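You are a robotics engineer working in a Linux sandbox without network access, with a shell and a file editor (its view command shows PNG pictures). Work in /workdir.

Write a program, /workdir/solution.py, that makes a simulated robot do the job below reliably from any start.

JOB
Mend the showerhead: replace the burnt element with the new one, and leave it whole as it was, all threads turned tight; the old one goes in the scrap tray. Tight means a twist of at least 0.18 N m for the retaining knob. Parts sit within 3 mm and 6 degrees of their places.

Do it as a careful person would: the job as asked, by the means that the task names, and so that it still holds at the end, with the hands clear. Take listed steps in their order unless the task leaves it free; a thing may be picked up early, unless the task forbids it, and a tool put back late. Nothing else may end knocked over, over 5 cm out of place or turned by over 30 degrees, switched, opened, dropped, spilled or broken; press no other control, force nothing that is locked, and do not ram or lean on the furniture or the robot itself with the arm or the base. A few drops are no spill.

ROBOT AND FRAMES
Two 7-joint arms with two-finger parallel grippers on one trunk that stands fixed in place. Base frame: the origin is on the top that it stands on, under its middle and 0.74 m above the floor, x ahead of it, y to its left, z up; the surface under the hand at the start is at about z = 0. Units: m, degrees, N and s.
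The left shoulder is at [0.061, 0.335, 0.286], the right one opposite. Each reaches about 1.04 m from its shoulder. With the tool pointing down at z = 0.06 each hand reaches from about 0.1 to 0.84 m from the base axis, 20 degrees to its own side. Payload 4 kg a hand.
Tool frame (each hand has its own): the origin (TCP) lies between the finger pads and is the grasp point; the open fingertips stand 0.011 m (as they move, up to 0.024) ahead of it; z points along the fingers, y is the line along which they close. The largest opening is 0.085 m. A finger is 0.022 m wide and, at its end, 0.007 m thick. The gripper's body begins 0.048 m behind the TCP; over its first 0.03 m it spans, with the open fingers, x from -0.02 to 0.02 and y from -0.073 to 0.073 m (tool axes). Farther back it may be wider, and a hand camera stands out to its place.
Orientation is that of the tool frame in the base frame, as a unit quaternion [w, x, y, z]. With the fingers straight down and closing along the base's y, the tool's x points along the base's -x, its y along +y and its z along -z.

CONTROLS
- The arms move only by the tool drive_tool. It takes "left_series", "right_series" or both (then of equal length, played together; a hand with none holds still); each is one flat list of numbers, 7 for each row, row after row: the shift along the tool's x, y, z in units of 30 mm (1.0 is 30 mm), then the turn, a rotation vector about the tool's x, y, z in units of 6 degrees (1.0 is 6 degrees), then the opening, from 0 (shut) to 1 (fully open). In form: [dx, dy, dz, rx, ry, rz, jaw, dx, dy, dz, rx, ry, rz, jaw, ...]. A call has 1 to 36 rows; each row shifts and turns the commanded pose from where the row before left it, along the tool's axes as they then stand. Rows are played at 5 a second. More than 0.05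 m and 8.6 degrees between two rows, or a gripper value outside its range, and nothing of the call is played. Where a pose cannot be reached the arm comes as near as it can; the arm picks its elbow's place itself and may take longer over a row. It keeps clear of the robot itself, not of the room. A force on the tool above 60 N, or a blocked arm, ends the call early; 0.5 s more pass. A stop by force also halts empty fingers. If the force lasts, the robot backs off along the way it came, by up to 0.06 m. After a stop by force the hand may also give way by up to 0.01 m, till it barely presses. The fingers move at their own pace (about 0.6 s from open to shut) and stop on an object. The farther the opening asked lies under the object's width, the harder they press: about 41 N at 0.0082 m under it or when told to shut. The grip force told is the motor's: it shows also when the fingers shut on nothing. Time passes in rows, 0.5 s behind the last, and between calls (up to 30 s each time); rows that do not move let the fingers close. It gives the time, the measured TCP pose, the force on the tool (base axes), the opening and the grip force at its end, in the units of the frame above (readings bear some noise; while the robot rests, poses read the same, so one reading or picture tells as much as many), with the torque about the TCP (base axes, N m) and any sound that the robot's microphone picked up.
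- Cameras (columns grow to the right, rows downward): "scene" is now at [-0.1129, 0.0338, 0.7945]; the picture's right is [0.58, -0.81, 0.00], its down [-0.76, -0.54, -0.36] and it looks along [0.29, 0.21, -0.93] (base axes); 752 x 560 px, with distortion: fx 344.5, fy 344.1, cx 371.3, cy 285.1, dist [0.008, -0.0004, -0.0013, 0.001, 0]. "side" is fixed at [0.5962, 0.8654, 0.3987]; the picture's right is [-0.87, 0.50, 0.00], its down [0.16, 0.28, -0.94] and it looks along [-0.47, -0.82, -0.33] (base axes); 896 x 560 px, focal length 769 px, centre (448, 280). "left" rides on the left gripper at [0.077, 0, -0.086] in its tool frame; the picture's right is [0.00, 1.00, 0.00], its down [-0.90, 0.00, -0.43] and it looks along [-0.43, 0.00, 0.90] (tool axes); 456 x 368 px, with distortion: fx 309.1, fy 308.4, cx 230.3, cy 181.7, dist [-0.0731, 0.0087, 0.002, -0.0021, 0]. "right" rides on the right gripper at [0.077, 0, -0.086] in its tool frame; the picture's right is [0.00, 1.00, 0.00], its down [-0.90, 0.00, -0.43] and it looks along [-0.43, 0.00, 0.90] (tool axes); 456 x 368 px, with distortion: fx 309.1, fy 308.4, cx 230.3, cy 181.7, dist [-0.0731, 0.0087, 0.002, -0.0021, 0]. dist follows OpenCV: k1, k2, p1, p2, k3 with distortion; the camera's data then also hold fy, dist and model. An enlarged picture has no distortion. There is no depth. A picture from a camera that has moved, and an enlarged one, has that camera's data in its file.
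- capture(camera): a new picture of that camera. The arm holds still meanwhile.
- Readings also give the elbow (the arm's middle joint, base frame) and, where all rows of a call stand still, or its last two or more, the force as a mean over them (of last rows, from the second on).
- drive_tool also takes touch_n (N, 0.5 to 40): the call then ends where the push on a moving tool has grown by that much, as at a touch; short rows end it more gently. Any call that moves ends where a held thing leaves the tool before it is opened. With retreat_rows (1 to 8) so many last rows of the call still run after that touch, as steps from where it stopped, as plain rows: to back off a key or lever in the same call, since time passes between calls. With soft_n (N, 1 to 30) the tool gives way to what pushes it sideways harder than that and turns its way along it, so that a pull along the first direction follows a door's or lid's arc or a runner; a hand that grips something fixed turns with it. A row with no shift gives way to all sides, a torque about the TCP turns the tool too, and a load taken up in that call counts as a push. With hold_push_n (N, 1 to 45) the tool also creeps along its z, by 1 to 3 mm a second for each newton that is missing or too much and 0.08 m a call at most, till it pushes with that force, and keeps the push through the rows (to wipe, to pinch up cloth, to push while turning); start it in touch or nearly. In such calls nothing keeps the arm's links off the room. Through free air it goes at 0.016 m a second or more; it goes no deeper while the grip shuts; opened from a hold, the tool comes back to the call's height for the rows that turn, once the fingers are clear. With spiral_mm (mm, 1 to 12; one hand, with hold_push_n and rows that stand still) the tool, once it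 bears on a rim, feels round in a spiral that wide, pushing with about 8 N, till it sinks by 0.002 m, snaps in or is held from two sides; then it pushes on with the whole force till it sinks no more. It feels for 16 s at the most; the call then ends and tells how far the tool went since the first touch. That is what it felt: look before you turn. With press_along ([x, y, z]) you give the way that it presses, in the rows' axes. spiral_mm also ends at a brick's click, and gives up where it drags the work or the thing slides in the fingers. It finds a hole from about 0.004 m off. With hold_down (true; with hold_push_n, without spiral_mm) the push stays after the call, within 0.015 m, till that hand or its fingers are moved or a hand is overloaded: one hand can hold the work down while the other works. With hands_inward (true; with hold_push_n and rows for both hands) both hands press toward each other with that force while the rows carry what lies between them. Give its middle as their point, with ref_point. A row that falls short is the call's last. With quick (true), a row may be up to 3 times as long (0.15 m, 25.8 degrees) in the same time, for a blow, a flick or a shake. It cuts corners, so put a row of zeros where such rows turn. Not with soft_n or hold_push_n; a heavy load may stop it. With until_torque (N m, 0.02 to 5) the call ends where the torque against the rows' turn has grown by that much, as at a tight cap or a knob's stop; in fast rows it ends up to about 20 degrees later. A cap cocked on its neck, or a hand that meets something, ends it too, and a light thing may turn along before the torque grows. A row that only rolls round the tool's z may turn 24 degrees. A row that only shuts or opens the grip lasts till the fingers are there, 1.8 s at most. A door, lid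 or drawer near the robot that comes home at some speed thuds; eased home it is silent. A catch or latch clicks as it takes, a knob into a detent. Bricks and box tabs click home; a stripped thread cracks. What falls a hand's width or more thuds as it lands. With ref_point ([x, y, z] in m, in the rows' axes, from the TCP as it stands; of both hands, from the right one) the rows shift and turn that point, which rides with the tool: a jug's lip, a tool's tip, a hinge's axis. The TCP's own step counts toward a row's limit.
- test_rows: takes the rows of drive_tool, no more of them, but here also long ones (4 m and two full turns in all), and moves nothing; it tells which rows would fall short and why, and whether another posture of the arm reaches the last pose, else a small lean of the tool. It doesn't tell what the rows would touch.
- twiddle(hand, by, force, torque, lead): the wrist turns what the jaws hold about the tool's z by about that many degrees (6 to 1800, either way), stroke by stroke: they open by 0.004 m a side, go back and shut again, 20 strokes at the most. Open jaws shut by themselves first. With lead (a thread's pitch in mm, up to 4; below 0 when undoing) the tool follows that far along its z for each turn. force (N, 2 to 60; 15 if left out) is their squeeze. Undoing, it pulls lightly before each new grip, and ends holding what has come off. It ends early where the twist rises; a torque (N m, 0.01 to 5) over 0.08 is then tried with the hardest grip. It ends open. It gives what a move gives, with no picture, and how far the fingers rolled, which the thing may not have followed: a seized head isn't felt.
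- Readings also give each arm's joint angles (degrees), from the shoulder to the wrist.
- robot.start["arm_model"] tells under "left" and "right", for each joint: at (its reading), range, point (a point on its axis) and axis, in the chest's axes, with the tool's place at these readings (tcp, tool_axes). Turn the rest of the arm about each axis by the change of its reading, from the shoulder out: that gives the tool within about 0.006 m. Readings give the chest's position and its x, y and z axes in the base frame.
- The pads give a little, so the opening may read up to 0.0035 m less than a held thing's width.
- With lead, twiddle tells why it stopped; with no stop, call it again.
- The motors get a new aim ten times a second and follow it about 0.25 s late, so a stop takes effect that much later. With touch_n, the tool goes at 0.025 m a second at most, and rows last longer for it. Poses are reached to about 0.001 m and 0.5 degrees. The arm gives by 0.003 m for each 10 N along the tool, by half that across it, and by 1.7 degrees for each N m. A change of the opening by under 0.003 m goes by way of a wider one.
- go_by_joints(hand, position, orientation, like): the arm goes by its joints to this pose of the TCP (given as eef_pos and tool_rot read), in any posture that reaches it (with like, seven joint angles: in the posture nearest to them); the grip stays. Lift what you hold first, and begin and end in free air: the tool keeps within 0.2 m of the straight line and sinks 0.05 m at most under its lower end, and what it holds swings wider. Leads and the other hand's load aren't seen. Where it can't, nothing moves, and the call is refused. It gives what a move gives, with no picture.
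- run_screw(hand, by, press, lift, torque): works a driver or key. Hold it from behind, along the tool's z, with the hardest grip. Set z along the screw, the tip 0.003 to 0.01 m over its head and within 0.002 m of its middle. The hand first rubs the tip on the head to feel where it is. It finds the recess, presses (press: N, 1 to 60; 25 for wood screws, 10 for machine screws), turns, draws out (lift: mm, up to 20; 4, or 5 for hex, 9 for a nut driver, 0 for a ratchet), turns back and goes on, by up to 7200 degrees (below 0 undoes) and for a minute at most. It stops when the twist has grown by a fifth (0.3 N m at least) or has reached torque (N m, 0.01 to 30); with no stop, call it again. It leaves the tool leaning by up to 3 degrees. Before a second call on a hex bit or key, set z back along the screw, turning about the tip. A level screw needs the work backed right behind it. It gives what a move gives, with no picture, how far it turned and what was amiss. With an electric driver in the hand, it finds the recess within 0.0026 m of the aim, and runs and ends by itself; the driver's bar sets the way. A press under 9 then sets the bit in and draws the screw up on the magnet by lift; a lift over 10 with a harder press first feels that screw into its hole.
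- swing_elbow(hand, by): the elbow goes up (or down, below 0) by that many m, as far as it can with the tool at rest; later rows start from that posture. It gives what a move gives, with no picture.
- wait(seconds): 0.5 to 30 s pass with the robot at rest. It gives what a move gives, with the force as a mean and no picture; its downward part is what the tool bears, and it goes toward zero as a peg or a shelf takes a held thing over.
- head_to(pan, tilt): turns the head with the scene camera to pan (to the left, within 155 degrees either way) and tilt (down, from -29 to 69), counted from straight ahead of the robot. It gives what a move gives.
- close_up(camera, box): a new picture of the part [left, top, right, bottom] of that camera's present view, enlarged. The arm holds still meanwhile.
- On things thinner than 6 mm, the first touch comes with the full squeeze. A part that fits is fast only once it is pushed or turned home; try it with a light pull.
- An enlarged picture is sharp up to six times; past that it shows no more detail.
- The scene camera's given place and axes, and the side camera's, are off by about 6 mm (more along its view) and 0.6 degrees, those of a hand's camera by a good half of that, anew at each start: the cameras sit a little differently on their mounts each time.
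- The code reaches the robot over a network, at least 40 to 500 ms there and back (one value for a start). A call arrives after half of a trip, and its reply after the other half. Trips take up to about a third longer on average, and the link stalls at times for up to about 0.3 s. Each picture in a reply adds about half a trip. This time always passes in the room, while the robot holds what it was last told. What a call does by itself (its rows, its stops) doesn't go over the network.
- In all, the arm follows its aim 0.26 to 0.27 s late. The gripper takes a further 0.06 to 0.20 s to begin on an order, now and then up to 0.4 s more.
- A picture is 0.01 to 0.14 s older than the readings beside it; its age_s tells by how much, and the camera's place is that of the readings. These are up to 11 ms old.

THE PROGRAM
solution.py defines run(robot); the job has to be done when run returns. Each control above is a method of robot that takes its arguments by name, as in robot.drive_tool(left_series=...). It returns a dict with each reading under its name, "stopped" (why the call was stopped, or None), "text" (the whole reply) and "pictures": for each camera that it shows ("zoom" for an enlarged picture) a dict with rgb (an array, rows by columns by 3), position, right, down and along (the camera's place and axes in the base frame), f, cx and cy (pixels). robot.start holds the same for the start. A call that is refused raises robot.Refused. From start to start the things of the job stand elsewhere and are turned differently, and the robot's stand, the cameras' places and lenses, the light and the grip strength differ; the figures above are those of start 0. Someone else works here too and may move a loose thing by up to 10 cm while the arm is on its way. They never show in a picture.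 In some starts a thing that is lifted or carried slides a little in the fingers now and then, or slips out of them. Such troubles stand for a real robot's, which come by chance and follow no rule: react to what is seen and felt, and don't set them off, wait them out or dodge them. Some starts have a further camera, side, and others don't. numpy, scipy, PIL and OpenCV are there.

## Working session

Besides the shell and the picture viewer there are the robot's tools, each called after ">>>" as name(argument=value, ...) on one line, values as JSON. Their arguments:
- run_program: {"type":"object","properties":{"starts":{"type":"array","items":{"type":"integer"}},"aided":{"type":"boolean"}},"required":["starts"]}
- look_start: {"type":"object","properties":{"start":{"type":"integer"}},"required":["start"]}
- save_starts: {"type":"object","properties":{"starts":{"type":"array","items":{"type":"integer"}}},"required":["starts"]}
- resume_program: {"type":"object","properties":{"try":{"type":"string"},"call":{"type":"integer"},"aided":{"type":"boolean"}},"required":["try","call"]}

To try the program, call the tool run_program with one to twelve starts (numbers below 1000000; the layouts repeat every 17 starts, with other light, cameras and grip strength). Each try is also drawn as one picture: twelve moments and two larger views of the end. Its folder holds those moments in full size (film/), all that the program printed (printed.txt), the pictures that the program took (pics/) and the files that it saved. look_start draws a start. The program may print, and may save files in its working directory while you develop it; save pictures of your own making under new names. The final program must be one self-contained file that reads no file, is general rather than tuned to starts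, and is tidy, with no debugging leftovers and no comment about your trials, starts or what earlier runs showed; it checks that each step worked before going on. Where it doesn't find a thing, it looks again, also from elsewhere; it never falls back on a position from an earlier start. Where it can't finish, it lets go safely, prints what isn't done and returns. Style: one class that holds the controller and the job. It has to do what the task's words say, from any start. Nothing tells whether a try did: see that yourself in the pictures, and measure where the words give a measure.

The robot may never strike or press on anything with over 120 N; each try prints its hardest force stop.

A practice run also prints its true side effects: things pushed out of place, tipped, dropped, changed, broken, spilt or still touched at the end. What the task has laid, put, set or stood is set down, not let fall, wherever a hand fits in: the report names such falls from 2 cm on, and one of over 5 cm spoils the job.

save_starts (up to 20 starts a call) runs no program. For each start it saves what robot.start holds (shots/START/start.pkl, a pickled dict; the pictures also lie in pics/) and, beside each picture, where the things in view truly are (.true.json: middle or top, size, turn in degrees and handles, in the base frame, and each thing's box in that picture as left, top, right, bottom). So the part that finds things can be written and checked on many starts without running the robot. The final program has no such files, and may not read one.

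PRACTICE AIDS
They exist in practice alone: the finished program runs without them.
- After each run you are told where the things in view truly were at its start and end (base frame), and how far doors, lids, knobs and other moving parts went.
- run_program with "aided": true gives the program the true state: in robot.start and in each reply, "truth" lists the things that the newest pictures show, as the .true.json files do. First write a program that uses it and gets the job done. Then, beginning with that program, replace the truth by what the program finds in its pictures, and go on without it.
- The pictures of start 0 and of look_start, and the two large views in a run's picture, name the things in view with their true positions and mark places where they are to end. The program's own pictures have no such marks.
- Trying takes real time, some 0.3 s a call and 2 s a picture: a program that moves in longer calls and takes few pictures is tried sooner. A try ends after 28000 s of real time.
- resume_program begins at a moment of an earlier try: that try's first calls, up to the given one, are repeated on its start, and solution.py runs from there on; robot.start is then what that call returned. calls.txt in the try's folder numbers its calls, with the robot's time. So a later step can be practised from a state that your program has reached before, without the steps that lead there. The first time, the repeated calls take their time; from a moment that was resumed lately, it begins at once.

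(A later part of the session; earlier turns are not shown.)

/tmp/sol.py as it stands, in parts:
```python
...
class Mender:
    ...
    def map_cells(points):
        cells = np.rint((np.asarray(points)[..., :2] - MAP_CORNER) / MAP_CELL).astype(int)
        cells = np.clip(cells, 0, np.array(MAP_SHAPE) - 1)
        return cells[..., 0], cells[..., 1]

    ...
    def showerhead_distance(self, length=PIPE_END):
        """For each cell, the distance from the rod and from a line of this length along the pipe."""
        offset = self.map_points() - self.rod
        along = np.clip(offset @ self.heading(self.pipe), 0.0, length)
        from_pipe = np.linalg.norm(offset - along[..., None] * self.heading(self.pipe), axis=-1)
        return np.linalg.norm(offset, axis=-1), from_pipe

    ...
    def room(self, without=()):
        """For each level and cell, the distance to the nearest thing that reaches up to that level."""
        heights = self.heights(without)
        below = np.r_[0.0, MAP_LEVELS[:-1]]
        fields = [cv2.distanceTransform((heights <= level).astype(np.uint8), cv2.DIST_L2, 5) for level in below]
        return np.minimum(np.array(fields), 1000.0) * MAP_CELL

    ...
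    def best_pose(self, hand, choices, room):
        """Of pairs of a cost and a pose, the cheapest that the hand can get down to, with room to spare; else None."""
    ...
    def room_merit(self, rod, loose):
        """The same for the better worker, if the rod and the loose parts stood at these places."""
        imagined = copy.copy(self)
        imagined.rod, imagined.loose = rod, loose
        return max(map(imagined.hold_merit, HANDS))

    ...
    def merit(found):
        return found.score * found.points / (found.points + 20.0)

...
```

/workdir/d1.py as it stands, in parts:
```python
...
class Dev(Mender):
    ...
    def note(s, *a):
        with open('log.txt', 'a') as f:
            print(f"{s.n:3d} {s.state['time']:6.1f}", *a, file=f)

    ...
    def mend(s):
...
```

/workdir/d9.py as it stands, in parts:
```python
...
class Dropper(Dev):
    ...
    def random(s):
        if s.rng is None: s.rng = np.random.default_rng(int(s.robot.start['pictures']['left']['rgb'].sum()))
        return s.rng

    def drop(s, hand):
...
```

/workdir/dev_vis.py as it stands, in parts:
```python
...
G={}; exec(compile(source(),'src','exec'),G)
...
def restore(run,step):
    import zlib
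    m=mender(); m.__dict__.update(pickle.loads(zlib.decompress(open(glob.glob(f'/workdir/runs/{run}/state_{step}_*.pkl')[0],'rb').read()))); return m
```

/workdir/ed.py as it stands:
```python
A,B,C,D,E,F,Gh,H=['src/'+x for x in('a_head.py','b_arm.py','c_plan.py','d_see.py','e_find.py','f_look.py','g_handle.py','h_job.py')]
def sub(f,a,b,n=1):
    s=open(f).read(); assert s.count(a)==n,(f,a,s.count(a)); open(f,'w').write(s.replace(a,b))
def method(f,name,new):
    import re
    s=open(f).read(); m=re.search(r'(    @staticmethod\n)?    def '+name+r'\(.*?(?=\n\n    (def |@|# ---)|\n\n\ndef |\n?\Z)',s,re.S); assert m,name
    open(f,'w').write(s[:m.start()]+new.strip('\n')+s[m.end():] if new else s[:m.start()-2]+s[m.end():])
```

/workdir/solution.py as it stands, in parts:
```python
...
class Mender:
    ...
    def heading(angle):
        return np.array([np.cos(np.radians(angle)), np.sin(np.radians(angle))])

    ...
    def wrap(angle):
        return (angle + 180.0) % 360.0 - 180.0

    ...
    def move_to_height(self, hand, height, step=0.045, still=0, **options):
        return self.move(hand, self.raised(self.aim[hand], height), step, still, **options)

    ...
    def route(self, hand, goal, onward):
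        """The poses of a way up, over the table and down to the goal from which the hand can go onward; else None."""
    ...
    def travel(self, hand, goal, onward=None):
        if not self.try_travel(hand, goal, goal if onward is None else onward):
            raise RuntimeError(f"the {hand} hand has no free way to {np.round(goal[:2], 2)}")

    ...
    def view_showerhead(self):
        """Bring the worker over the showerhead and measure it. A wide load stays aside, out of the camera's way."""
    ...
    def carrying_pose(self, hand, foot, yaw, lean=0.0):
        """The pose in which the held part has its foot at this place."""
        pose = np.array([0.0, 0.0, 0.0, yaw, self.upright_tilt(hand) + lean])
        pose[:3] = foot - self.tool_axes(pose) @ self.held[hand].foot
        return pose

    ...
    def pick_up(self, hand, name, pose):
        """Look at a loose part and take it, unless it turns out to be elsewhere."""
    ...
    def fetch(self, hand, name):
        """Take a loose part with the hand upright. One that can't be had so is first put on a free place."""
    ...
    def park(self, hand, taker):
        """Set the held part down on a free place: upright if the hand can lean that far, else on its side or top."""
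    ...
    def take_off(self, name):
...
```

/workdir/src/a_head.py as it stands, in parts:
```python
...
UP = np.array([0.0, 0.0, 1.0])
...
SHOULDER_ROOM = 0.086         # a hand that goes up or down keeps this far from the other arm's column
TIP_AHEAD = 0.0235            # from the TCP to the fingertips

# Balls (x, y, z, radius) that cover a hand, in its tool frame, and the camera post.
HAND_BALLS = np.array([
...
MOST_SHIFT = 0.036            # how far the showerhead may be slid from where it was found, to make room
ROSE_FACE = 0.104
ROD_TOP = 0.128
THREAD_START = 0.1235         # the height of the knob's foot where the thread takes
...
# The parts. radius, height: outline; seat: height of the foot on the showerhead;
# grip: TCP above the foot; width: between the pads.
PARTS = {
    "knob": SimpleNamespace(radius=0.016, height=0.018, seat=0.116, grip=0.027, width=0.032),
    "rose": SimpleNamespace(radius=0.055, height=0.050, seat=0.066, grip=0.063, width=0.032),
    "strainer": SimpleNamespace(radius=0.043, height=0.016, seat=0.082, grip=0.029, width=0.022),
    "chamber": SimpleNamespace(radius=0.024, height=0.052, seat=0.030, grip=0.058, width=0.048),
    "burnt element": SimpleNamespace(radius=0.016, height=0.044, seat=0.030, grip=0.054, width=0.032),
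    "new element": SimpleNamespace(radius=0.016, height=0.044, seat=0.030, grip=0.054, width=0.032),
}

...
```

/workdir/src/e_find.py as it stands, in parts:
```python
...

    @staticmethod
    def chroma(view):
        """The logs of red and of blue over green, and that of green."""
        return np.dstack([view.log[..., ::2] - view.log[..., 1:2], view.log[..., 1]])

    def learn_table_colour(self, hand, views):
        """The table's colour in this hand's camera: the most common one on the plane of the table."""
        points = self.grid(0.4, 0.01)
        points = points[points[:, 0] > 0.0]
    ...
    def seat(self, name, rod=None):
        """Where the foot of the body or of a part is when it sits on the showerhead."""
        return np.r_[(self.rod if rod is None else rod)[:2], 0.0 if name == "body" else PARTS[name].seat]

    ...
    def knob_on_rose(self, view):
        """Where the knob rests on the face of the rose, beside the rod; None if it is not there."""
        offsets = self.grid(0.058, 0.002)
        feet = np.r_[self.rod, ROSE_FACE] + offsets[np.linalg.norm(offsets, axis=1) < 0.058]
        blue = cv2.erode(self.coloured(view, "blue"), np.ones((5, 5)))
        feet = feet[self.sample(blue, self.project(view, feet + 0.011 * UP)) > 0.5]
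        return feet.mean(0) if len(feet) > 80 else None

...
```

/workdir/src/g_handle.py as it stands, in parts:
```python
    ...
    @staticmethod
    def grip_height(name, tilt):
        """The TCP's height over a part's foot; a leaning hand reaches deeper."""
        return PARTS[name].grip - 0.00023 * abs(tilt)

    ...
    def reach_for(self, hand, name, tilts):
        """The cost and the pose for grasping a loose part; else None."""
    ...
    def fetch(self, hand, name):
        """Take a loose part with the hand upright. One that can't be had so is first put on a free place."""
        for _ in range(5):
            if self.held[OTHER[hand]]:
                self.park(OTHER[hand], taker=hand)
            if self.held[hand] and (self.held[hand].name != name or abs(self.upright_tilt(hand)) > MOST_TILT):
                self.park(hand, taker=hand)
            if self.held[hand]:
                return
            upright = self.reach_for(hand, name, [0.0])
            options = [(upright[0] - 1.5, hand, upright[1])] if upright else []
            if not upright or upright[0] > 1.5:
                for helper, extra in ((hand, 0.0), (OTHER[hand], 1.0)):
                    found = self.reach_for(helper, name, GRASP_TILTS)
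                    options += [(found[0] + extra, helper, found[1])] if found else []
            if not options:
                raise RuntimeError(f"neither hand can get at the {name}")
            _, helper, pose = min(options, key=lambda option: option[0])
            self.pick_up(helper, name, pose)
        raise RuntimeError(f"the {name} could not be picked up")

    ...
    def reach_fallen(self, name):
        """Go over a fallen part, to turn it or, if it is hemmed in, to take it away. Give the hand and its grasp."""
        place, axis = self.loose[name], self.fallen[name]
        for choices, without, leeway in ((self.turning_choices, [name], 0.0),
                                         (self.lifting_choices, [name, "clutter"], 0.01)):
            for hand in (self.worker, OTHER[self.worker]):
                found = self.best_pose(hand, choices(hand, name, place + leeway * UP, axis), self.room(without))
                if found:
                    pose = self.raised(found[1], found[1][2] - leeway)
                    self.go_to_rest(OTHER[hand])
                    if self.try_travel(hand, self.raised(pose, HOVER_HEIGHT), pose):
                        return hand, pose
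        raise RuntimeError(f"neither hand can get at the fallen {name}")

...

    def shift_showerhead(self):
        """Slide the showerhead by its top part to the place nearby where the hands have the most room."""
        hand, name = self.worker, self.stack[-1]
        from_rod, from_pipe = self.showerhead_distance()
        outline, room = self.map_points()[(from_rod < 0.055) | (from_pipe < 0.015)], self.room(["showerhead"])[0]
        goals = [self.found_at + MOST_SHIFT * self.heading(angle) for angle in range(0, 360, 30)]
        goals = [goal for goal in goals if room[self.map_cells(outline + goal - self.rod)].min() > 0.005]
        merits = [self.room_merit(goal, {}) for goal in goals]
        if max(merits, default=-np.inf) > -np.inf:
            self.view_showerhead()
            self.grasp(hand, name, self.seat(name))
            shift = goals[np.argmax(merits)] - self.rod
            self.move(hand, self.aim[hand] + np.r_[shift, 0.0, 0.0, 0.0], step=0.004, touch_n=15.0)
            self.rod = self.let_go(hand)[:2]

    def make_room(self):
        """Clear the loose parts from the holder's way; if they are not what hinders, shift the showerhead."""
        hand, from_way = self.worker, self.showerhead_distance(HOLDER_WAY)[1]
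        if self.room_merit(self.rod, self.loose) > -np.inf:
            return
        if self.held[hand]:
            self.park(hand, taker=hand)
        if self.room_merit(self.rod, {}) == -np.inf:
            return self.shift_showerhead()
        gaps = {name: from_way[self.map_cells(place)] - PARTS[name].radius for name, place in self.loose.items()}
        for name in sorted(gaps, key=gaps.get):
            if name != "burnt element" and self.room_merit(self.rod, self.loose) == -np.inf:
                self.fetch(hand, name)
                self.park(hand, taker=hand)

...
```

```bash
cd /workdir && cat > e23.py <<'EOF'
from ed import *
sub(A, '''# grip: TCP above the foot; width: between the pads.
PARTS = {
    "knob": SimpleNamespace(radius=0.016, height=0.018, seat=0.116, grip=0.027, width=0.032),
    "rose": SimpleNamespace(radius=0.055, height=0.050, seat=0.066, grip=0.063, width=0.032),
    "strainer": SimpleNamespace(radius=0.043, height=0.016, seat=0.082, grip=0.029, width=0.022),
    "chamber": SimpleNamespace(radius=0.024, height=0.052, seat=0.030, grip=0.058, width=0.048),
    "burnt element": SimpleNamespace(radius=0.016, height=0.044, seat=0.030, grip=0.054, width=0.032),
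    "new element": SimpleNamespace(radius=0.016, height=0.044, seat=0.030, grip=0.054, width=0.032),
''', '''# grip: TCP above the foot; width: between the pads; ledge: what the fingertips stay above.
PARTS = {
    "knob": SimpleNamespace(radius=0.016, height=0.018, seat=0.116, grip=0.027, width=0.032, ledge=0.0),
    "rose": SimpleNamespace(radius=0.055, height=0.050, seat=0.066, grip=0.063, width=0.032, ledge=0.038),
    "strainer": SimpleNamespace(radius=0.043, height=0.016, seat=0.082, grip=0.029, width=0.022, ledge=0.004),
    "chamber": SimpleNamespace(radius=0.024, height=0.052, seat=0.030, grip=0.058, width=0.048, ledge=0.0),
    "burnt element": SimpleNamespace(radius=0.016, height=0.044, seat=0.030, grip=0.054, width=0.032, ledge=0.0),
    "new element": SimpleNamespace(radius=0.016, height=0.044, seat=0.030, grip=0.054, width=0.032, ledge=0.0),
''')
sub(A, "TIP_AHEAD = 0.0235            # from the TCP to the fingertips\n", "TIP_AHEAD = 0.0235            # from the TCP to the fingertips\nFINGER_WIDTH = 0.022\n")
sub(A, "ROSE_FACE = 0.104\n", "")
sub(E, "feet = np.r_[self.rod, ROSE_FACE] + offsets[", 'feet = self.seat("rose") + PARTS["rose"].ledge * UP + offsets[')
method(Gh, 'grip_height', '''
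    @staticmethod
    def grip_height(name, tilt):
        """The TCP's height over a part's foot. A leaning hand reaches deeper, as far as its fingertips have room."""
        part, lean = PARTS[name], np.radians(abs(tilt))
        tips = TIP_AHEAD * np.cos(lean) + FINGER_WIDTH / 2.0 * np.sin(lean)
        return max(part.grip - 0.013 * lean, part.ledge + tips + 0.001)
''')
sub(Gh, '''    def shift_showerhead(self):
        """Slide the showerhead by its top part to the place nearby where the hands have the most room."""''', '''    def shift_showerhead(self, merit):
        """Slide the showerhead by its top part to the place nearby that has the most of the given merit."""''')
sub(Gh, "merits = [self.room_merit(goal, {}) for goal in goals]", "merits = list(map(merit, goals))")
sub(Gh, "return self.shift_showerhead()", "return self.shift_showerhead(partial(self.room_merit, loose={}))")
sub(Gh, '''    def make_room(self):''', '''    def give_way(self, place):
        """Slide the showerhead away from a place, if it is so near that it may keep the hands from it."""
        from_rod, from_pipe = self.showerhead_distance()
        gaps = np.minimum(from_rod - 0.055, from_pipe - 0.015)
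        if self.stack and gaps[self.map_cells(place)] < 0.07:
            self.shift_showerhead(lambda goal: gaps[self.map_cells(place[:2] + self.rod - goal)])

    def make_room(self):''')
sub(Gh, '''            if not options:
''', '''            if not options:
                self.give_way(self.loose[name])
''')
sub(Gh, '''        raise RuntimeError(f"neither hand can get at the fallen {name}")''', '''        self.give_way(place)
        raise RuntimeError(f"neither hand can get at the fallen {name}")''')
EOF
python e23.py; python lint.py; grep -n "def knob_on_rose" -A8 src/e_find.py; cat > t47.py <<'EOF'
from dev_vis import *
import copy
for run,step,place,axis in (('036_start236',3,None,None),('036_start238',2,[.101,.268],-1),('036_start241',3,[.123,.036],-1),('036_start243',3,None,None)):
    m=restore(run,step)
    if place: m.loose['knob']=np.r_[place,.002]
    def show():
        for h in ('left','right'):
            if axis: print(' ',h,[m.best_pose(h,c(h,'knob',m.loose['knob']+l*G['UP'],-G['UP']),m.room(w)) for c,w,l in((m.turning_choices,['knob'],0),(m.lifting_choices,['knob','clutter'],.01))])
            else: print(' ',h, m.reach_for(h,'knob',[0.]), m.reach_for(h,'knob',G['GRASP_TILTS']))
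    print(run,m.rod,m.loose['knob']); show()
    class Z(Exception): pass
    m.view_showerhead=lambda:0; m.grasp=lambda *a:0; sh=[]; m.move=lambda h,p,**k: sh.append(p[:2]-m.aim[h][:2]); m.let_go=lambda h:m.rod+sh[0]
    m.give_way(m.loose['knob']); print(sh); show()
EOF
python t47.py
```

```text
2181 lines
71:    def knob_on_rose(self, view):
72-        """Where the knob rests on the face of the rose, beside the rod; None if it is not there."""
73-        offsets = self.grid(0.058, 0.002)
74-        feet = self.seat("rose") + PARTS["rose"].ledge * UP + offsets[np.linalg.norm(offsets, axis=1) < 0.058]
75-        blue = cv2.erode(self.coloured(view, "blue"), np.ones((5, 5)))
76-        feet = feet[self.sample(blue, self.project(view, feet + 0.011 * UP)) > 0.5]
77-        return feet.mean(0) if len(feet) > 80 else None
78-
79-    def find(self, view, name, height):
036_start236 [0.1395 0.0936] [0.2056 0.0597 0.002 ]
  left None (3.6546444218609624, array([  0.2056,   0.0597,   0.0289, 153.3244, -30.    ]))
  right None None
[array([-0.0126,  0.0329])]
  left (1.809849649390012, array([  0.2056,   0.0597,   0.029 , 108.3244,   0.    ])) (1.4927459350310741, array([  0.2056,   0.0597,   0.0285, 138.3244, -15.    ]))
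  right None (2.006966401668824, array([  0.2056,   0.0597,   0.0285, 159.5492, -15.    ]))
036_start238 [0.1268 0.1918] [0.101 0.268 0.002]
  left [None, None]
  right [None, None]
[array([ 0.0001, -0.031 ])]
  left [None, None]
  right [None, None]
036_start241 [0.1747 0.0974] [0.123 0.036 0.002]
  left [None, None]
  right [None, None]
[array([0.0173, 0.0355])]
  left [(2.1676809388382425, array([  0.1315,   0.0275,   0.03  , 135.    , -30.    ])), (1.4605967129345225, array([ 0.123,  0.036,  0.038, 60.   ,  0.   ]))]
  right [(1.2372202104738388, array([  0.1315,   0.0275,   0.03  , 315.    ,  50.    ])), (1.9240463610663618, array([  0.123,   0.036,   0.038, 195.   ,   0.   ]))]
036_start243 [0.1175 0.1719] [0.1755 0.2169 0.002 ]
  left None (5.440930010378361, array([ 0.1755,  0.2169,  0.0281, 35.6327, 40.    ]))
  right None None
[array([-0.033 , -0.0198])]
  left None (2.3333333333333335, array([  0.1755,   0.2169,   0.0289, 185.6327, -30.    ]))
  right (1.3417327993805874, array([  0.1755,   0.2169,   0.029 , 230.2942,   0.    ])) (1.3417327993805874, array([  0.1755,   0.2169,   0.029 , 230.2942,   0.    ]))
```

```bash
cd /workdir && cat > d10.py <<'EOF'


STOP = 9
class Dropper2(Dropper):
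    def drop_knob(s):
        if s.dropped == s.step: return
        hand = s.worker; s.fetch(hand, 'knob'); s.view_showerhead(); r = s.random()
        for _ in range(100):
            a = r.uniform(0, 360); place = s.rod + r.uniform(.074, .082) * s.heading(a)
            pose = s.carrying_pose(hand, np.r_[place, .105], s.aim[hand][3])
            if abs(s.wrap(a - s.pipe)) > 30 and s.ground[s.map_cells(place)] == 0 and s.route(hand, pose, pose) is not None and min(np.linalg.norm(place - b) for b in [np.zeros(2)] + [x.base for x in s.arms.values()]) > .12: break
        s.travel(hand, pose); s.drop(hand)

    def give_way(s, place):
        r = s.rod; super().give_way(place); s.note(' GIVEWAY', place * 1000, (s.rod - r) * 1000)

    def tilted(s, name):
        hand = s.worker
        if name in s.stack: s.take_off(name)
        for tilt in s.random().permutation([30., -30., 40., -40.]):
            found = s.reach_for(hand, name, [tilt])
            if found: s.note(' TILTED', name, tilt); s.pick_up(hand, name, found[1]); break
        s.fetch(hand, name); s.move_to_height(hand, .2); s.park(hand, taker=hand)

    def steps(s):
        return Dev.steps(s)[:2] + [('knob', s.drop_knob), ('knob', partial(s.again, 'knob'))] * 2 + [(n, partial(s.tilted, n)) for n in ('knob', 'rose', 'strainer')] + [('end', None)]


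def run(robot):
    s = Dropper2(robot)
    try:
        s.mend()
    except Exception:
        s.note('CRASH', traceback.format_exc()); print('CRASH', traceback.format_exc()[-300:])
EOF
cat src/*.py d1.py d9.py d10.py > solution.py; python -c "import ast;ast.parse(open('solution.py').read())"
```

```text
(no output)
```

>>> run_program(starts=[248,249,250,251,252,253,254,255,256,257,258,259], aided=true)

```text
start 248: the program ran to its end; ended at 728 s after 386 calls; force stops 0; side effects: none; picture: runs/037_start248/film.png
truly, at the start (base frame, m): shower body middle [0.22, -0.053, 0.064], turned -158.0 degrees; spray rose middle [0.187, -0.067, 0.091], turned -158.0 degrees; new element middle [0.208, 0.161, 0.026], turned -27.0 degrees; retaining knob middle [0.187, -0.067, 0.125], turned -158.0 degrees; shower scrap top [0.25, -0.256, 0.004], turned -89.0 degrees; small yellow t-shirt middle [0.424, -0.403, 0.021]; scrap tray middle [0.25, -0.256, 0.011], turned -89.0 degrees; leaflet middle [0.596, -0.058, 0.133], turned -92.0 degrees; green plug middle [0.348, -0.535, 0.006], turned -77.0 degrees; green lead middle [0.462, -0.554, 0.002]; green plug middle [0.348, -0.573, 0.006], turned -79.0 degrees; blue plug middle [0.398, -0.593, 0.006], turned -75.0 degrees; blue lead middle [0.512, -0.612, 0.002]; blue plug middle [0.398, -0.631, 0.006], turned 86.0 degrees; small orange t-shirt middle [0.429, 0.28, 0.023]; white plug middle [0.348, -0.65, 0.006], turned 89.0 degrees
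truly, at the end (base frame, m): shower body middle [0.255, -0.05, 0.064], turned -156.0 degrees; heating chamber middle [0.222, -0.065, 0.056], turned -156.0 degrees; strainer disc middle [0.415, -0.116, 0.008], turned 81.0 degrees; spray rose middle [0.126, 0.069, 0.025], turned -157.0 degrees; new element middle [0.208, 0.161, 0.026], turned -27.0 degrees; retaining knob middle [0.355, -0.18, 0.009], turned -18.0 degrees; shower scrap top [0.25, -0.256, 0.004], turned -89.0 degrees; leaflet middle [0.596, -0.058, 0.133], turned -92.0 degrees; scrap tray middle [0.25, -0.256, 0.011], turned -89.0 degrees; small yellow t-shirt middle [0.424, -0.403, 0.021]; black plug middle [0.398, 0.453, 0.006], turned -75.0 degrees; red plug middle [0.348, 0.433, 0.006], turned -84.0 degrees; red plug middle [0.348, 0.395, 0.006], turned 55.0 degrees; spares tray middle [0.244, 0.182, 0.011], turned -72.0 degrees; red lead middle [0.463, 0.414, 0.002]; black lead middle [0.512, 0.472, 0.002]
122 Trouble: dropped.
192 Trouble: dropped.
223 Trouble: neither hand can get at the knob.
349 Trouble: the fingers missed the strainer.
END 9 of 10

start 249: the program ran to its end; ended at 769 s after 403 calls; force stops 0; side effects: none; picture: runs/037_start249/film.png
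truly, at the start (base frame, m): shower body middle [0.226, -0.109, 0.064], turned -162.0 degrees; spray rose middle [0.192, -0.121, 0.091], turned -162.0 degrees; new element middle [0.159, 0.086, 0.026], turned -135.0 degrees; retaining knob middle [0.192, -0.121, 0.125], turned -162.0 degrees; shower scrap top [0.207, -0.305, 0.004], turned -97.0 degrees; leaflet middle [0.539, -0.156, 0.133], turned -87.0 degrees; small yellow t-shirt middle [0.374, -0.453, 0.021]; green plug middle [0.298, -0.585, 0.006], turned -77.0 degrees; green lead middle [0.412, -0.604, 0.002]; green plug middle [0.298, -0.623, 0.006], turned -79.0 degrees; blue plug middle [0.348, -0.643, 0.006], turned -75.0 degrees; blue plug middle [0.348, -0.681, 0.006], turned 86.0 degrees; blue lead middle [0.462, -0.662, 0.002]; white plug middle [0.298, -0.7, 0.006], turned 89.0 degrees; scrap tray middle [0.207, -0.305, 0.011], turned -97.0 degrees; small orange t-shirt middle [0.379, 0.23, 0.023]
truly, at the end (base frame, m): shower body middle [0.265, -0.107, 0.064], turned -161.0 degrees; heating chamber middle [0.231, -0.118, 0.056], turned -161.0 degrees; strainer disc middle [0.376, -0.27, 0.008], turned -178.0 degrees; spray rose middle [0.539, -0.515, 0.025], turned 135.0 degrees; new element middle [0.159, 0.086, 0.026], turned -135.0 degrees; retaining knob middle [0.319, -0.219, 0.009], turned 151.0 degrees; shower scrap top [0.207, -0.305, 0.004], turned -97.0 degrees; scrap tray middle [0.207, -0.305, 0.011], turned -97.0 degrees; small yellow t-shirt middle [0.374, -0.453, 0.021]; leaflet middle [0.539, -0.156, 0.133], turned -87.0 degrees; black plug middle [0.348, 0.441, 0.006], turned -70.0 degrees; yellow lead middle [0.412, 0.48, 0.002]; green plug middle [0.298, -0.585,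 0.006], turned -77.0 degrees; black plug middle [0.348, 0.403, 0.006], turned -75.0 degrees; green lead middle [0.412, -0.604, 0.002]; red plug middle [0.298, 0.383, 0.006], turned -84.0 degrees
122 Trouble: dropped.
156 Trouble: neither hand can get at the knob.
205 Trouble: dropped.
END 9 of 10

start 250: the program ran to its end; ended at 612 s after 392 calls; force stops 0; side effects: none; picture: runs/037_start250/film.png
truly, at the start (base frame, m): shower body middle [0.212, -0.084, 0.064], turned -176.0 degrees; spray rose middle [0.176, -0.087, 0.091], turned -176.0 degrees; new element middle [0.222, 0.055, 0.022], turned 6.0 degrees; retaining knob middle [0.176, -0.087, 0.125], turned -176.0 degrees; shower scrap top [0.249, -0.264, 0.004], turned -93.0 degrees; small yellow t-shirt middle [0.424, -0.403, 0.021]; leaflet middle [0.649, -0.048, 0.133], turned -94.0 degrees; green plug middle [0.348, -0.535, 0.006], turned -77.0 degrees; green lead middle [0.462, -0.554, 0.002]; green plug middle [0.348, -0.573, 0.006], turned -79.0 degrees; blue plug middle [0.398, -0.593, 0.006], turned -75.0 degrees; blue plug middle [0.398, -0.631, 0.006], turned 86.0 degrees; blue lead middle [0.512, -0.612, 0.002]; white plug middle [0.348, -0.65, 0.006], turned 89.0 degrees; scrap tray middle [0.249, -0.264, 0.011], turned -93.0 degrees
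truly, at the end (base frame, m): shower body middle [0.213, -0.085, 0.064], turned -178.0 degrees; heating chamber middle [0.178, -0.086, 0.056], turned -178.0 degrees; strainer disc middle [0.386, 0.051, 0.008], turned -143.0 degrees; spray rose middle [0.402, -0.208, 0.025], turned -161.0 degrees; new element middle [0.222, 0.055, 0.022], turned 6.0 degrees; retaining knob middle [0.301, 0.035, 0.009], turned 118.0 degrees; spares tray middle [0.226, 0.183, 0.011], turned -87.0 degrees; small orange t-shirt middle [0.429, 0.28, 0.023]; leaflet middle [0.649, -0.048, 0.133], turned -94.0 degrees; green plug middle [0.348, -0.573, 0.006], turned -79.0 degrees; green plug middle [0.348, -0.535, 0.006], turned -77.0 degrees; blue plug middle [0.398, -0.593, 0.006], turned -75.0 degrees; white plug middle [0.348, -0.65, 0.006], turned 89.0 degrees; blue plug middle [0.398, -0.631, 0.006], turned 86.0 degrees; green lead middle [0.462, -0.554, 0.002]; small yellow t-shirt middle [0.424, -0.403, 0.021]
126 Trouble: dropped.
196 Trouble: dropped.
303 Trouble: the left arm was stopped: stopped in row 9 (left hand): the held thing left the tool; the commanded pose is now the measured one.
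END 9 of 10

start 251: the program ran to its end; ended at 305 s after 178 calls; force stops 0; side effects: none; picture: runs/037_start251/film.png
truly, at the start (base frame, m): shower body middle [0.219, 0.152, 0.064], turned 168.0 degrees; spray rose middle [0.183, 0.16, 0.091], turned 168.0 degrees; new element middle [0.171, 0.287, 0.026], turned -170.0 degrees; retaining knob middle [0.183, 0.16, 0.125], turned 168.0 degrees; shower scrap top [0.204, -0.115, 0.004], turned -86.0 degrees; red lead middle [0.413, 0.564, 0.002]; small orange t-shirt middle [0.379, 0.43, 0.023]; black lead middle [0.462, 0.622, 0.002]; black plug middle [0.348, 0.603, 0.006], turned -75.0 degrees; black plug middle [0.348, 0.641, 0.006], turned -70.0 degrees; red plug middle [0.298, 0.545, 0.006], turned 55.0 degrees; red plug middle [0.298, 0.583, 0.006], turned -84.0 degrees; yellow lead middle [0.412, 0.68, 0.002]; yellow plug middle [0.298, 0.661, 0.006], turned 69.0 degrees; yellow plug middle [0.298, 0.699, 0.006], turned -80.0 degrees; leaflet middle [0.603, 0.036, 0.133], turned -88.0 degrees
truly, at the end (base frame, m): shower body middle [0.238, 0.127, 0.064], turned 173.0 degrees; spray rose middle [0.203, 0.131, 0.091], turned 167.0 degrees; new element middle [0.171, 0.287, 0.026], turned -170.0 degrees; retaining knob middle [0.135, 0.219, 0.009], turned -163.0 degrees; shower scrap top [0.204, -0.115, 0.004], turned -86.0 degrees; black plug middle [0.348, 0.603, 0.006], turned -75.0 degrees; red plug middle [0.298, 0.545, 0.006], turned 55.0 degrees; white plug middle [0.298, -0.5, 0.006], turned 89.0 degrees; black plug middle [0.348, 0.641, 0.006], turned -70.0 degrees; blue plug middle [0.348, -0.481, 0.006], turned 86.0 degrees; red lead middle [0.413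, 0.564, 0.002]; small orange t-shirt middle [0.379, 0.43, 0.023]; blue plug middle [0.348, -0.443, 0.006], turned -75.0 degrees; green plug middle [0.298, -0.423, 0.006], turned -79.0 degrees; black lead middle [0.462, 0.622, 0.002]; yellow lead middle [0.412, 0.68, 0.002]
125 Trouble: dropped.
156 Trouble: neither hand can get at the knob.
165 Trouble: neither hand can get at the knob.
174 Trouble: neither hand can get at the knob.
END 3 of 10

start 252: the program ran to its end; ended at 547 s after 361 calls; force stops 0; side effects: none; picture: runs/037_start252/film.png
truly, at the start (base frame, m): shower body middle [0.219, 0.027, 0.064], turned 145.0 degrees; spray rose middle [0.19, 0.048, 0.091], turned 145.0 degrees; new element middle [0.036, 0.171, 0.022], turned -125.0 degrees; retaining knob middle [0.19, 0.048, 0.125], turned 145.0 degrees; shower scrap top [0.192, -0.237, 0.004], turned -92.0 degrees; leaflet middle [0.585, 0.012, 0.133], turned -95.0 degrees; small orange t-shirt middle [0.379, 0.33, 0.023]; red lead middle [0.413, 0.464, 0.002]; black lead middle [0.462, 0.522, 0.002]; black plug middle [0.348, 0.503, 0.006], turned -75.0 degrees; small yellow t-shirt middle [0.374, -0.353, 0.021]; red plug middle [0.298, 0.445, 0.006], turned 55.0 degrees; yellow lead middle [0.412, 0.58, 0.002]; black plug middle [0.348, 0.541, 0.006], turned -70.0 degrees; red plug middle [0.298, 0.483, 0.006], turned -84.0 degrees; maize cup middle [0.88, 0.18, 0.168], turned 0.0 degrees
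truly, at the end (base frame, m): shower body middle [0.219, 0.028, 0.064], turned 146.0 degrees; heating chamber middle [0.19, 0.048, 0.056], turned 146.0 degrees; strainer disc middle [0.21, -0.089, 0.008], turned 168.0 degrees; spray rose middle [0.345, 0.106, 0.025], turned 147.0 degrees; new element middle [0.036, 0.171, 0.022], turned -125.0 degrees; retaining knob middle [0.291, -0.136, 0.009], turned -130.0 degrees; shower scrap top [0.192, -0.237, 0.004], turned -92.0 degrees; scrap tray middle [0.192, -0.237, 0.011], turned -92.0 degrees; black plug middle [0.348, 0.541, 0.006], turned -70.0 degrees; yellow plug middle [0.298, 0.561, 0.006], turned 69.0 degrees; black plug middle [0.348, 0.503, 0.006], turned -75.0 degrees; yellow plug middle [0.298, 0.599, 0.006], turned -80.0 degrees; red plug middle [0.298, 0.483, 0.006], turned -84.0 degrees; spares tray middle [0.215, 0.217, 0.011], turned -89.0 degrees; yellow lead middle [0.412, 0.58, 0.002]; small yellow t-shirt middle [0.374, -0.353, 0.021]
123 Trouble: dropped.
193 Trouble: dropped.
END 9 of 10

start 253: the program ran to its end; ended at 666 s after 365 calls; force stops 0; side effects: none; picture: runs/037_start253/film.png
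truly, at the start (base frame, m): shower body middle [0.174, 0.104, 0.064], turned -163.0 degrees; spray rose middle [0.14, 0.093, 0.091], turned -163.0 degrees; new element middle [0.139, 0.234, 0.022], turned 94.0 degrees; retaining knob middle [0.14, 0.093, 0.125], turned -163.0 degrees; shower scrap top [0.246, -0.134, 0.004], turned -86.0 degrees; red lead middle [0.463, 0.564, 0.002]; black lead middle [0.512, 0.622, 0.002]; black plug middle [0.398, 0.603, 0.006], turned -75.0 degrees; small orange t-shirt middle [0.429, 0.43, 0.023]; black plug middle [0.398, 0.641, 0.006], turned -70.0 degrees; leaflet middle [0.614, 0.096, 0.133], turned -90.0 degrees; yellow lead middle [0.462, 0.68, 0.002]; red plug middle [0.348, 0.545, 0.006], turned 55.0 degrees; red plug middle [0.348, 0.583, 0.006], turned -84.0 degrees; yellow plug middle [0.348, 0.661, 0.006], turned 69.0 degrees; scrap tray middle [0.246, -0.134, 0.011], turned -86.0 degrees
truly, at the end (base frame, m): shower body middle [0.174, 0.077, 0.064], turned -142.0 degrees; heating chamber middle [0.146, 0.054, 0.056], turned -141.0 degrees; strainer disc middle [0.396, 0.255, 0.008], turned -145.0 degrees; spray rose middle [0.424, 0.005, 0.025], turned 117.0 degrees; new element middle [0.139, 0.234, 0.022], turned 94.0 degrees; retaining knob middle [0.33, -0.024, 0.009], turned 40.0 degrees; shower scrap top [0.246, -0.134, 0.004], turned -86.0 degrees; spares tray middle [0.262, 0.317, 0.011], turned -76.0 degrees; small orange t-shirt middle [0.429, 0.43, 0.023]; leaflet middle [0.614, 0.096, 0.133], turned -90.0 degrees; red plug middle [0.348, 0.545, 0.006], turned 55.0 degrees; red plug middle [0.348, 0.583, 0.006], turned -84.0 degrees; black plug middle [0.398, 0.603, 0.006], turned -75.0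 degrees; black plug middle [0.398, 0.641, 0.006], turned -70.0 degrees; yellow plug middle [0.348, 0.661, 0.006], turned 69.0 degrees; red lead middle [0.463, 0.564, 0.002]
125 Trouble: dropped.
162 Trouble: neither hand can get at the knob.
196 Trouble: dropped.
227 Trouble: neither hand can get at the knob.
END 9 of 10

start 254: the program ran to its end; ended at 798 s after 414 calls; force stops 0; side effects: none; picture: runs/037_start254/film.png
truly, at the start (base frame, m): shower body middle [0.203, 0.185, 0.064], turned 172.0 degrees; spray rose middle [0.168, 0.19, 0.091], turned 172.0 degrees; new element middle [0.293, 0.352, 0.026], turned -31.0 degrees; retaining knob middle [0.168, 0.19, 0.125], turned 172.0 degrees; shower scrap top [0.234, -0.086, 0.004], turned -78.0 degrees; small orange t-shirt middle [0.429, 0.48, 0.023]; red lead middle [0.463, 0.614, 0.002]; red plug middle [0.348, 0.595, 0.006], turned 55.0 degrees; black plug middle [0.398, 0.653, 0.006], turned -75.0 degrees; red plug middle [0.348, 0.633, 0.006], turned -84.0 degrees; black lead middle [0.512, 0.672, 0.002]; black plug middle [0.398, 0.691, 0.006], turned -70.0 degrees; yellow plug middle [0.348, 0.711, 0.006], turned 69.0 degrees; yellow lead middle [0.462, 0.73, 0.002]; leaflet middle [0.632, 0.001, 0.133], turned -93.0 degrees; spares tray middle [0.251, 0.367, 0.011], turned -87.0 degrees
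truly, at the end (base frame, m): shower body middle [0.188, 0.158, 0.064], turned -180.0 degrees; heating chamber middle [0.152, 0.158, 0.056], turned -180.0 degrees; strainer disc middle [0.405, 0.256, 0.008], turned -139.0 degrees; spray rose middle [0.42, -0.015, 0.025], turned -167.0 degrees; new element middle [0.293, 0.352, 0.026], turned -31.0 degrees; retaining knob middle [0.32, 0.235, 0.009], turned 66.0 degrees; shower scrap top [0.234, -0.086, 0.004], turned -78.0 degrees; spares tray middle [0.251, 0.367, 0.011], turned -87.0 degrees; small orange t-shirt middle [0.429, 0.48, 0.023]; red plug middle [0.348, 0.595, 0.006], turned 55.0 degrees; red plug middle [0.348, 0.633, 0.006], turned -84.0 degrees; black plug middle [0.398, 0.653, 0.006], turned -75.0 degrees; black plug middle [0.398, 0.691, 0.006], turned -70.0 degrees; red lead middle [0.463, 0.614, 0.002]; yellow plug middle [0.348, 0.711, 0.006], turned 69.0 degrees; leaflet middle [0.632, 0.001, 0.133], turned -93.0 degrees
105 Trouble: the right arm was stopped: stopped in row 1 (right hand): the held thing left the tool; the commanded pose is now the measured one.
146 Trouble: dropped.
177 Trouble: neither hand can get at the fallen knob.
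247 Trouble: dropped.
END 9 of 10

start 255: the program ran to its end; ended at 614 s after 359 calls; force stops 0; side effects: none; picture: runs/037_start255/film.png
truly, at the start (base frame, m): shower body middle [0.152, 0.166, 0.064], turned 133.0 degrees; spray rose middle [0.127, 0.192, 0.091], turned 133.0 degrees; new element middle [0.263, 0.438, 0.026], turned -4.0 degrees; retaining knob middle [0.127, 0.192, 0.125], turned 133.0 degrees; shower scrap top [0.237, -0.074, 0.004], turned -88.0 degrees; black plug middle [0.398, 0.653, 0.006], turned -75.0 degrees; leaflet middle [0.598, 0.156, 0.133], turned -89.0 degrees; red lead middle [0.463, 0.614, 0.002]; black plug middle [0.398, 0.691, 0.006], turned -70.0 degrees; red plug middle [0.348, 0.633, 0.006], turned -84.0 degrees; red plug middle [0.348, 0.595, 0.006], turned 55.0 degrees; small orange t-shirt middle [0.429, 0.48, 0.023]; scrap tray middle [0.237, -0.074, 0.011], turned -88.0 degrees; black lead middle [0.512, 0.672, 0.002]; yellow plug middle [0.348, 0.711, 0.006], turned 69.0 degrees; yellow lead middle [0.462, 0.73, 0.002]
truly, at the end (base frame, m): shower body middle [0.165, 0.202, 0.064], turned 126.0 degrees; spray rose middle [0.144, 0.231, 0.091], turned 134.0 degrees; new element middle [0.263, 0.438, 0.026], turned -4.0 degrees; retaining knob middle [0.176, 0.06, 0.009], turned 170.0 degrees; shower scrap top [0.237, -0.074, 0.004], turned -88.0 degrees; red plug middle [0.348, 0.595, 0.006], turned 55.0 degrees; small orange t-shirt middle [0.429, 0.48, 0.023]; red plug middle [0.348, 0.633, 0.006], turned -84.0 degrees; black plug middle [0.398, 0.653, 0.006], turned -75.0 degrees; white plug middle [0.348, -0.45, 0.006], turned 89.0 degrees; blue plug middle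 [0.398, -0.431, 0.006], turned 86.0 degrees; black plug middle [0.398, 0.691, 0.006], turned -70.0 degrees; red lead middle [0.463, 0.614, 0.002]; yellow plug middle [0.348, 0.711, 0.006], turned 69.0 degrees; spares tray middle [0.245, 0.416, 0.011], turned -103.0 degrees; blue plug middle [0.398, -0.393, 0.006], turned -75.0 degrees
158 Trouble: dropped.
233 Trouble: dropped.
271 Trouble: neither hand can get at the fallen knob.
355 Trouble: the right hand can not get at the showerhead.
356 Trouble: neither hand can get at the showerhead.
356 Trouble: neither hand can get at the showerhead.
END 7 of 10

start 256: the program ran to its end; ended at 630 s after 394 calls; force stops 0; side effects: none; picture: runs/037_start256/film.png
truly, at the start (base frame, m): shower body middle [0.279, -0.052, 0.064], turned -150.0 degrees; spray rose middle [0.248, -0.07, 0.091], turned -150.0 degrees; new element middle [0.162, 0.221, 0.026], turned -37.0 degrees; retaining knob middle [0.248, -0.07, 0.125], turned -150.0 degrees; shower scrap top [0.188, -0.278, 0.004], turned -89.0 degrees; small yellow t-shirt middle [0.374, -0.403, 0.021]; leaflet middle [0.58, -0.007, 0.133], turned -90.0 degrees; green lead middle [0.412, -0.554, 0.002]; blue lead middle [0.462, -0.612, 0.002]; blue plug middle [0.348, -0.593, 0.006], turned -75.0 degrees; green plug middle [0.298, -0.535, 0.006], turned -77.0 degrees; blue plug middle [0.348, -0.631, 0.006], turned 86.0 degrees; green plug middle [0.298, -0.573, 0.006], turned -79.0 degrees; white plug middle [0.298, -0.65, 0.006], turned 89.0 degrees; small orange t-shirt middle [0.379, 0.28, 0.023]
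truly, at the end (base frame, m): shower body middle [0.278, -0.052, 0.064], turned -150.0 degrees; heating chamber middle [0.247, -0.071, 0.056], turned -150.0 degrees; strainer disc middle [0.332, 0.114, 0.008], turned -147.0 degrees; spray rose middle [0.377, -0.15, 0.025], turned 126.0 degrees; new element middle [0.162, 0.221, 0.026], turned -37.0 degrees; retaining knob middle [0.297, -0.225, 0.009], turned 86.0 degrees; shower scrap top [0.188, -0.278, 0.004], turned -89.0 degrees; spares tray middle [0.2, 0.17, 0.011], turned -90.0 degrees; small orange t-shirt middle [0.379, 0.28, 0.023]; leaflet middle [0.58, -0.007, 0.133], turned -90.0 degrees; red plug middle [0.298, 0.395, 0.006], turned 55.0 degrees; yellow plug middle [0.298, 0.549, 0.006], turned -80.0 degrees; red plug middle [0.298, 0.433, 0.006], turned -84.0 degrees; scrap tray middle [0.188, -0.278, 0.011], turned -89.0 degrees
126 Trouble: dropped.
218 Trouble: dropped.
END 9 of 10

start 257: the program ran to its end; ended at 671 s after 418 calls; force stops 0; side effects: none; picture: runs/037_start257/film.png
truly, at the start (base frame, m): shower body middle [0.255, -0.097, 0.064], turned -146.0 degrees; spray rose middle [0.226, -0.117, 0.091], turned -146.0 degrees; new element middle [0.204, 0.25, 0.022], turned 43.0 degrees; retaining knob middle [0.226, -0.117, 0.125], turned -146.0 degrees; shower scrap top [0.211, -0.294, 0.004], turned -102.0 degrees; leaflet middle [0.563, -0.154, 0.133], turned -89.0 degrees; small yellow t-shirt middle [0.374, -0.453, 0.021]; maize cup middle [0.88, 0.08, 0.168], turned 0.0 degrees; bean cup middle [0.88, -0.07, 0.168], turned 0.0 degrees; scrap tray middle [0.211, -0.294, 0.011], turned -102.0 degrees; small orange t-shirt middle [0.379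, 0.23, 0.023]; green lead middle [0.412, -0.604, 0.002]; green plug middle [0.298, -0.585, 0.006], turned -77.0 degrees; blue lead middle [0.462, -0.662, 0.002]
truly, at the end (base frame, m): shower body middle [0.257, -0.096, 0.064], turned -144.0 degrees; heating chamber middle [0.228, -0.118, 0.056], turned -144.0 degrees; strainer disc middle [0.385, -0.151, 0.008], turned 163.0 degrees; spray rose middle [0.39, -0.28, 0.025], turned -142.0 degrees; new element middle [0.204, 0.25, 0.022], turned 43.0 degrees; retaining knob middle [0.326, -0.215, 0.009], turned 85.0 degrees; shower scrap top [0.211, -0.294, 0.004], turned -102.0 degrees; leaflet middle [0.563, -0.154, 0.133], turned -89.0 degrees; scrap tray middle [0.211, -0.294, 0.011], turned -102.0 degrees; small yellow t-shirt middle [0.374, -0.453, 0.021]; yellow plug middle [0.298, 0.499, 0.006], turned -80.0 degrees; yellow plug middle [0.298, 0.461, 0.006], turned 69.0 degrees; black plug middle [0.348, 0.441, 0.006], turned -70.0 degrees; yellow lead middle [0.412, 0.48, 0.002]; spares tray middle [0.202, 0.118, 0.011], turned -91.0 degrees; black plug middle [0.348, 0.403, 0.006], turned -75.0 degrees
131 Trouble: dropped.
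229 Trouble: dropped.
END 9 of 10

start 258: the program ran to its end; ended at 577 s after 371 calls; force stops 0; side effects: none; picture: runs/037_start258/film.png
truly, at the start (base frame, m): shower body middle [0.209, 0.107, 0.064], turned -164.0 degrees; spray rose middle [0.175, 0.098, 0.091], turned -164.0 degrees; new element middle [0.217, 0.225, 0.022], turned 133.0 degrees; retaining knob middle [0.175, 0.098, 0.125], turned -164.0 degrees; shower scrap top [0.257, -0.089, 0.004], turned -106.0 degrees; small orange t-shirt middle [0.429, 0.43, 0.023]; red plug middle [0.348, 0.545, 0.006], turned 55.0 degrees; red lead middle [0.463, 0.564, 0.002]; leaflet middle [0.592, 0.078, 0.133], turned -72.0 degrees; red plug middle [0.348, 0.583, 0.006], turned -84.0 degrees; black plug middle [0.398, 0.603, 0.006], turned -75.0 degrees; spares tray middle [0.249, 0.356, 0.011], turned -101.0 degrees; scrap tray middle [0.257, -0.089, 0.011], turned -106.0 degrees; black lead middle [0.512, 0.622, 0.002]; black plug middle [0.398, 0.641, 0.006], turned -70.0 degrees; yellow plug middle [0.348, 0.661, 0.006], turned 69.0 degrees
truly, at the end (base frame, m): shower body middle [0.204, 0.083, 0.064], turned -156.0 degrees; heating chamber middle [0.171, 0.068, 0.056], turned -156.0 degrees; strainer disc middle [0.361, 0.254, 0.008], turned 87.0 degrees; spray rose middle [0.435, -0.04, 0.025], turned 162.0 degrees; new element middle [0.217, 0.225, 0.022], turned 133.0 degrees; retaining knob middle [0.351, 0.011, 0.009], turned 41.0 degrees; shower scrap top [0.257, -0.089, 0.004], turned -106.0 degrees; spares tray middle [0.249, 0.356, 0.011], turned -101.0 degrees; small orange t-shirt middle [0.429, 0.43, 0.023]; leaflet middle [0.592, 0.078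, 0.133], turned -72.0 degrees; red plug middle [0.348, 0.545, 0.006], turned 55.0 degrees; black lead middle [0.512, 0.622, 0.002]; scrap tray middle [0.257, -0.089, 0.011], turned -106.0 degrees
124 Trouble: dropped.
155 Trouble: neither hand can get at the knob.
203 Trouble: dropped.
END 9 of 10

start 259: the program ran to its end; ended at 643 s after 388 calls; force stops 0; side effects: none; picture: runs/037_start259/film.png
truly, at the start (base frame, m): shower body middle [0.313, -0.088, 0.064], turned -155.0 degrees; spray rose middle [0.28, -0.103, 0.091], turned -155.0 degrees; new element middle [0.237, 0.16, 0.026], turned -145.0 degrees; retaining knob middle [0.28, -0.103, 0.125], turned -155.0 degrees; shower scrap top [0.227, -0.286, 0.004], turned -96.0 degrees; leaflet middle [0.576, -0.139, 0.133], turned -93.0 degrees; small yellow t-shirt middle [0.374, -0.453, 0.021]; maize cup middle [0.88, 0.08, 0.168], turned 0.0 degrees; small orange t-shirt middle [0.379, 0.23, 0.023]; green lead middle [0.412, -0.604, 0.002]; bean cup middle [0.88, -0.07, 0.168], turned 0.0 degrees; green plug middle [0.298, -0.585, 0.006], turned -77.0 degrees; blue plug middle [0.348, -0.643, 0.006], turned -75.0 degrees; blue lead middle [0.462, -0.662, 0.002]; green plug middle [0.298, -0.623, 0.006], turned -79.0 degrees; blue plug middle [0.348, -0.681, 0.006], turned 86.0 degrees
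truly, at the end (base frame, m): shower body middle [0.313, -0.088, 0.064], turned -155.0 degrees; heating chamber middle [0.28, -0.104, 0.056], turned -155.0 degrees; strainer disc middle [0.126, -0.126, 0.008], turned -173.0 degrees; spray rose middle [0.385, -0.205, 0.025], turned 133.0 degrees; new element middle [0.237, 0.16, 0.026], turned -145.0 degrees; retaining knob middle [0.314, 0.051, 0.009], turned 88.0 degrees; shower scrap top [0.227, -0.286, 0.004], turned -96.0 degrees; scrap tray middle [0.227, -0.286, 0.011], turned -96.0 degrees; spares tray middle [0.204, 0.119, 0.011], turned -87.0 degrees; green plug middle [0.298, -0.585, 0.006], turned -77.0 degrees; small yellow t-shirt middle [0.374, -0.453, 0.021]; green plug middle [0.298, -0.623, 0.006], turned -79.0 degrees; blue plug middle [0.348, -0.643, 0.006], turned -75.0 degrees; green lead middle [0.412, -0.604, 0.002]; blue plug middle [0.348, -0.681, 0.006], turned 86.0 degrees; white plug middle [0.298, -0.7, 0.006], turned 89.0 degrees
127 Trouble: dropped.
219 Trouble: dropped.
END 9 of 10
```

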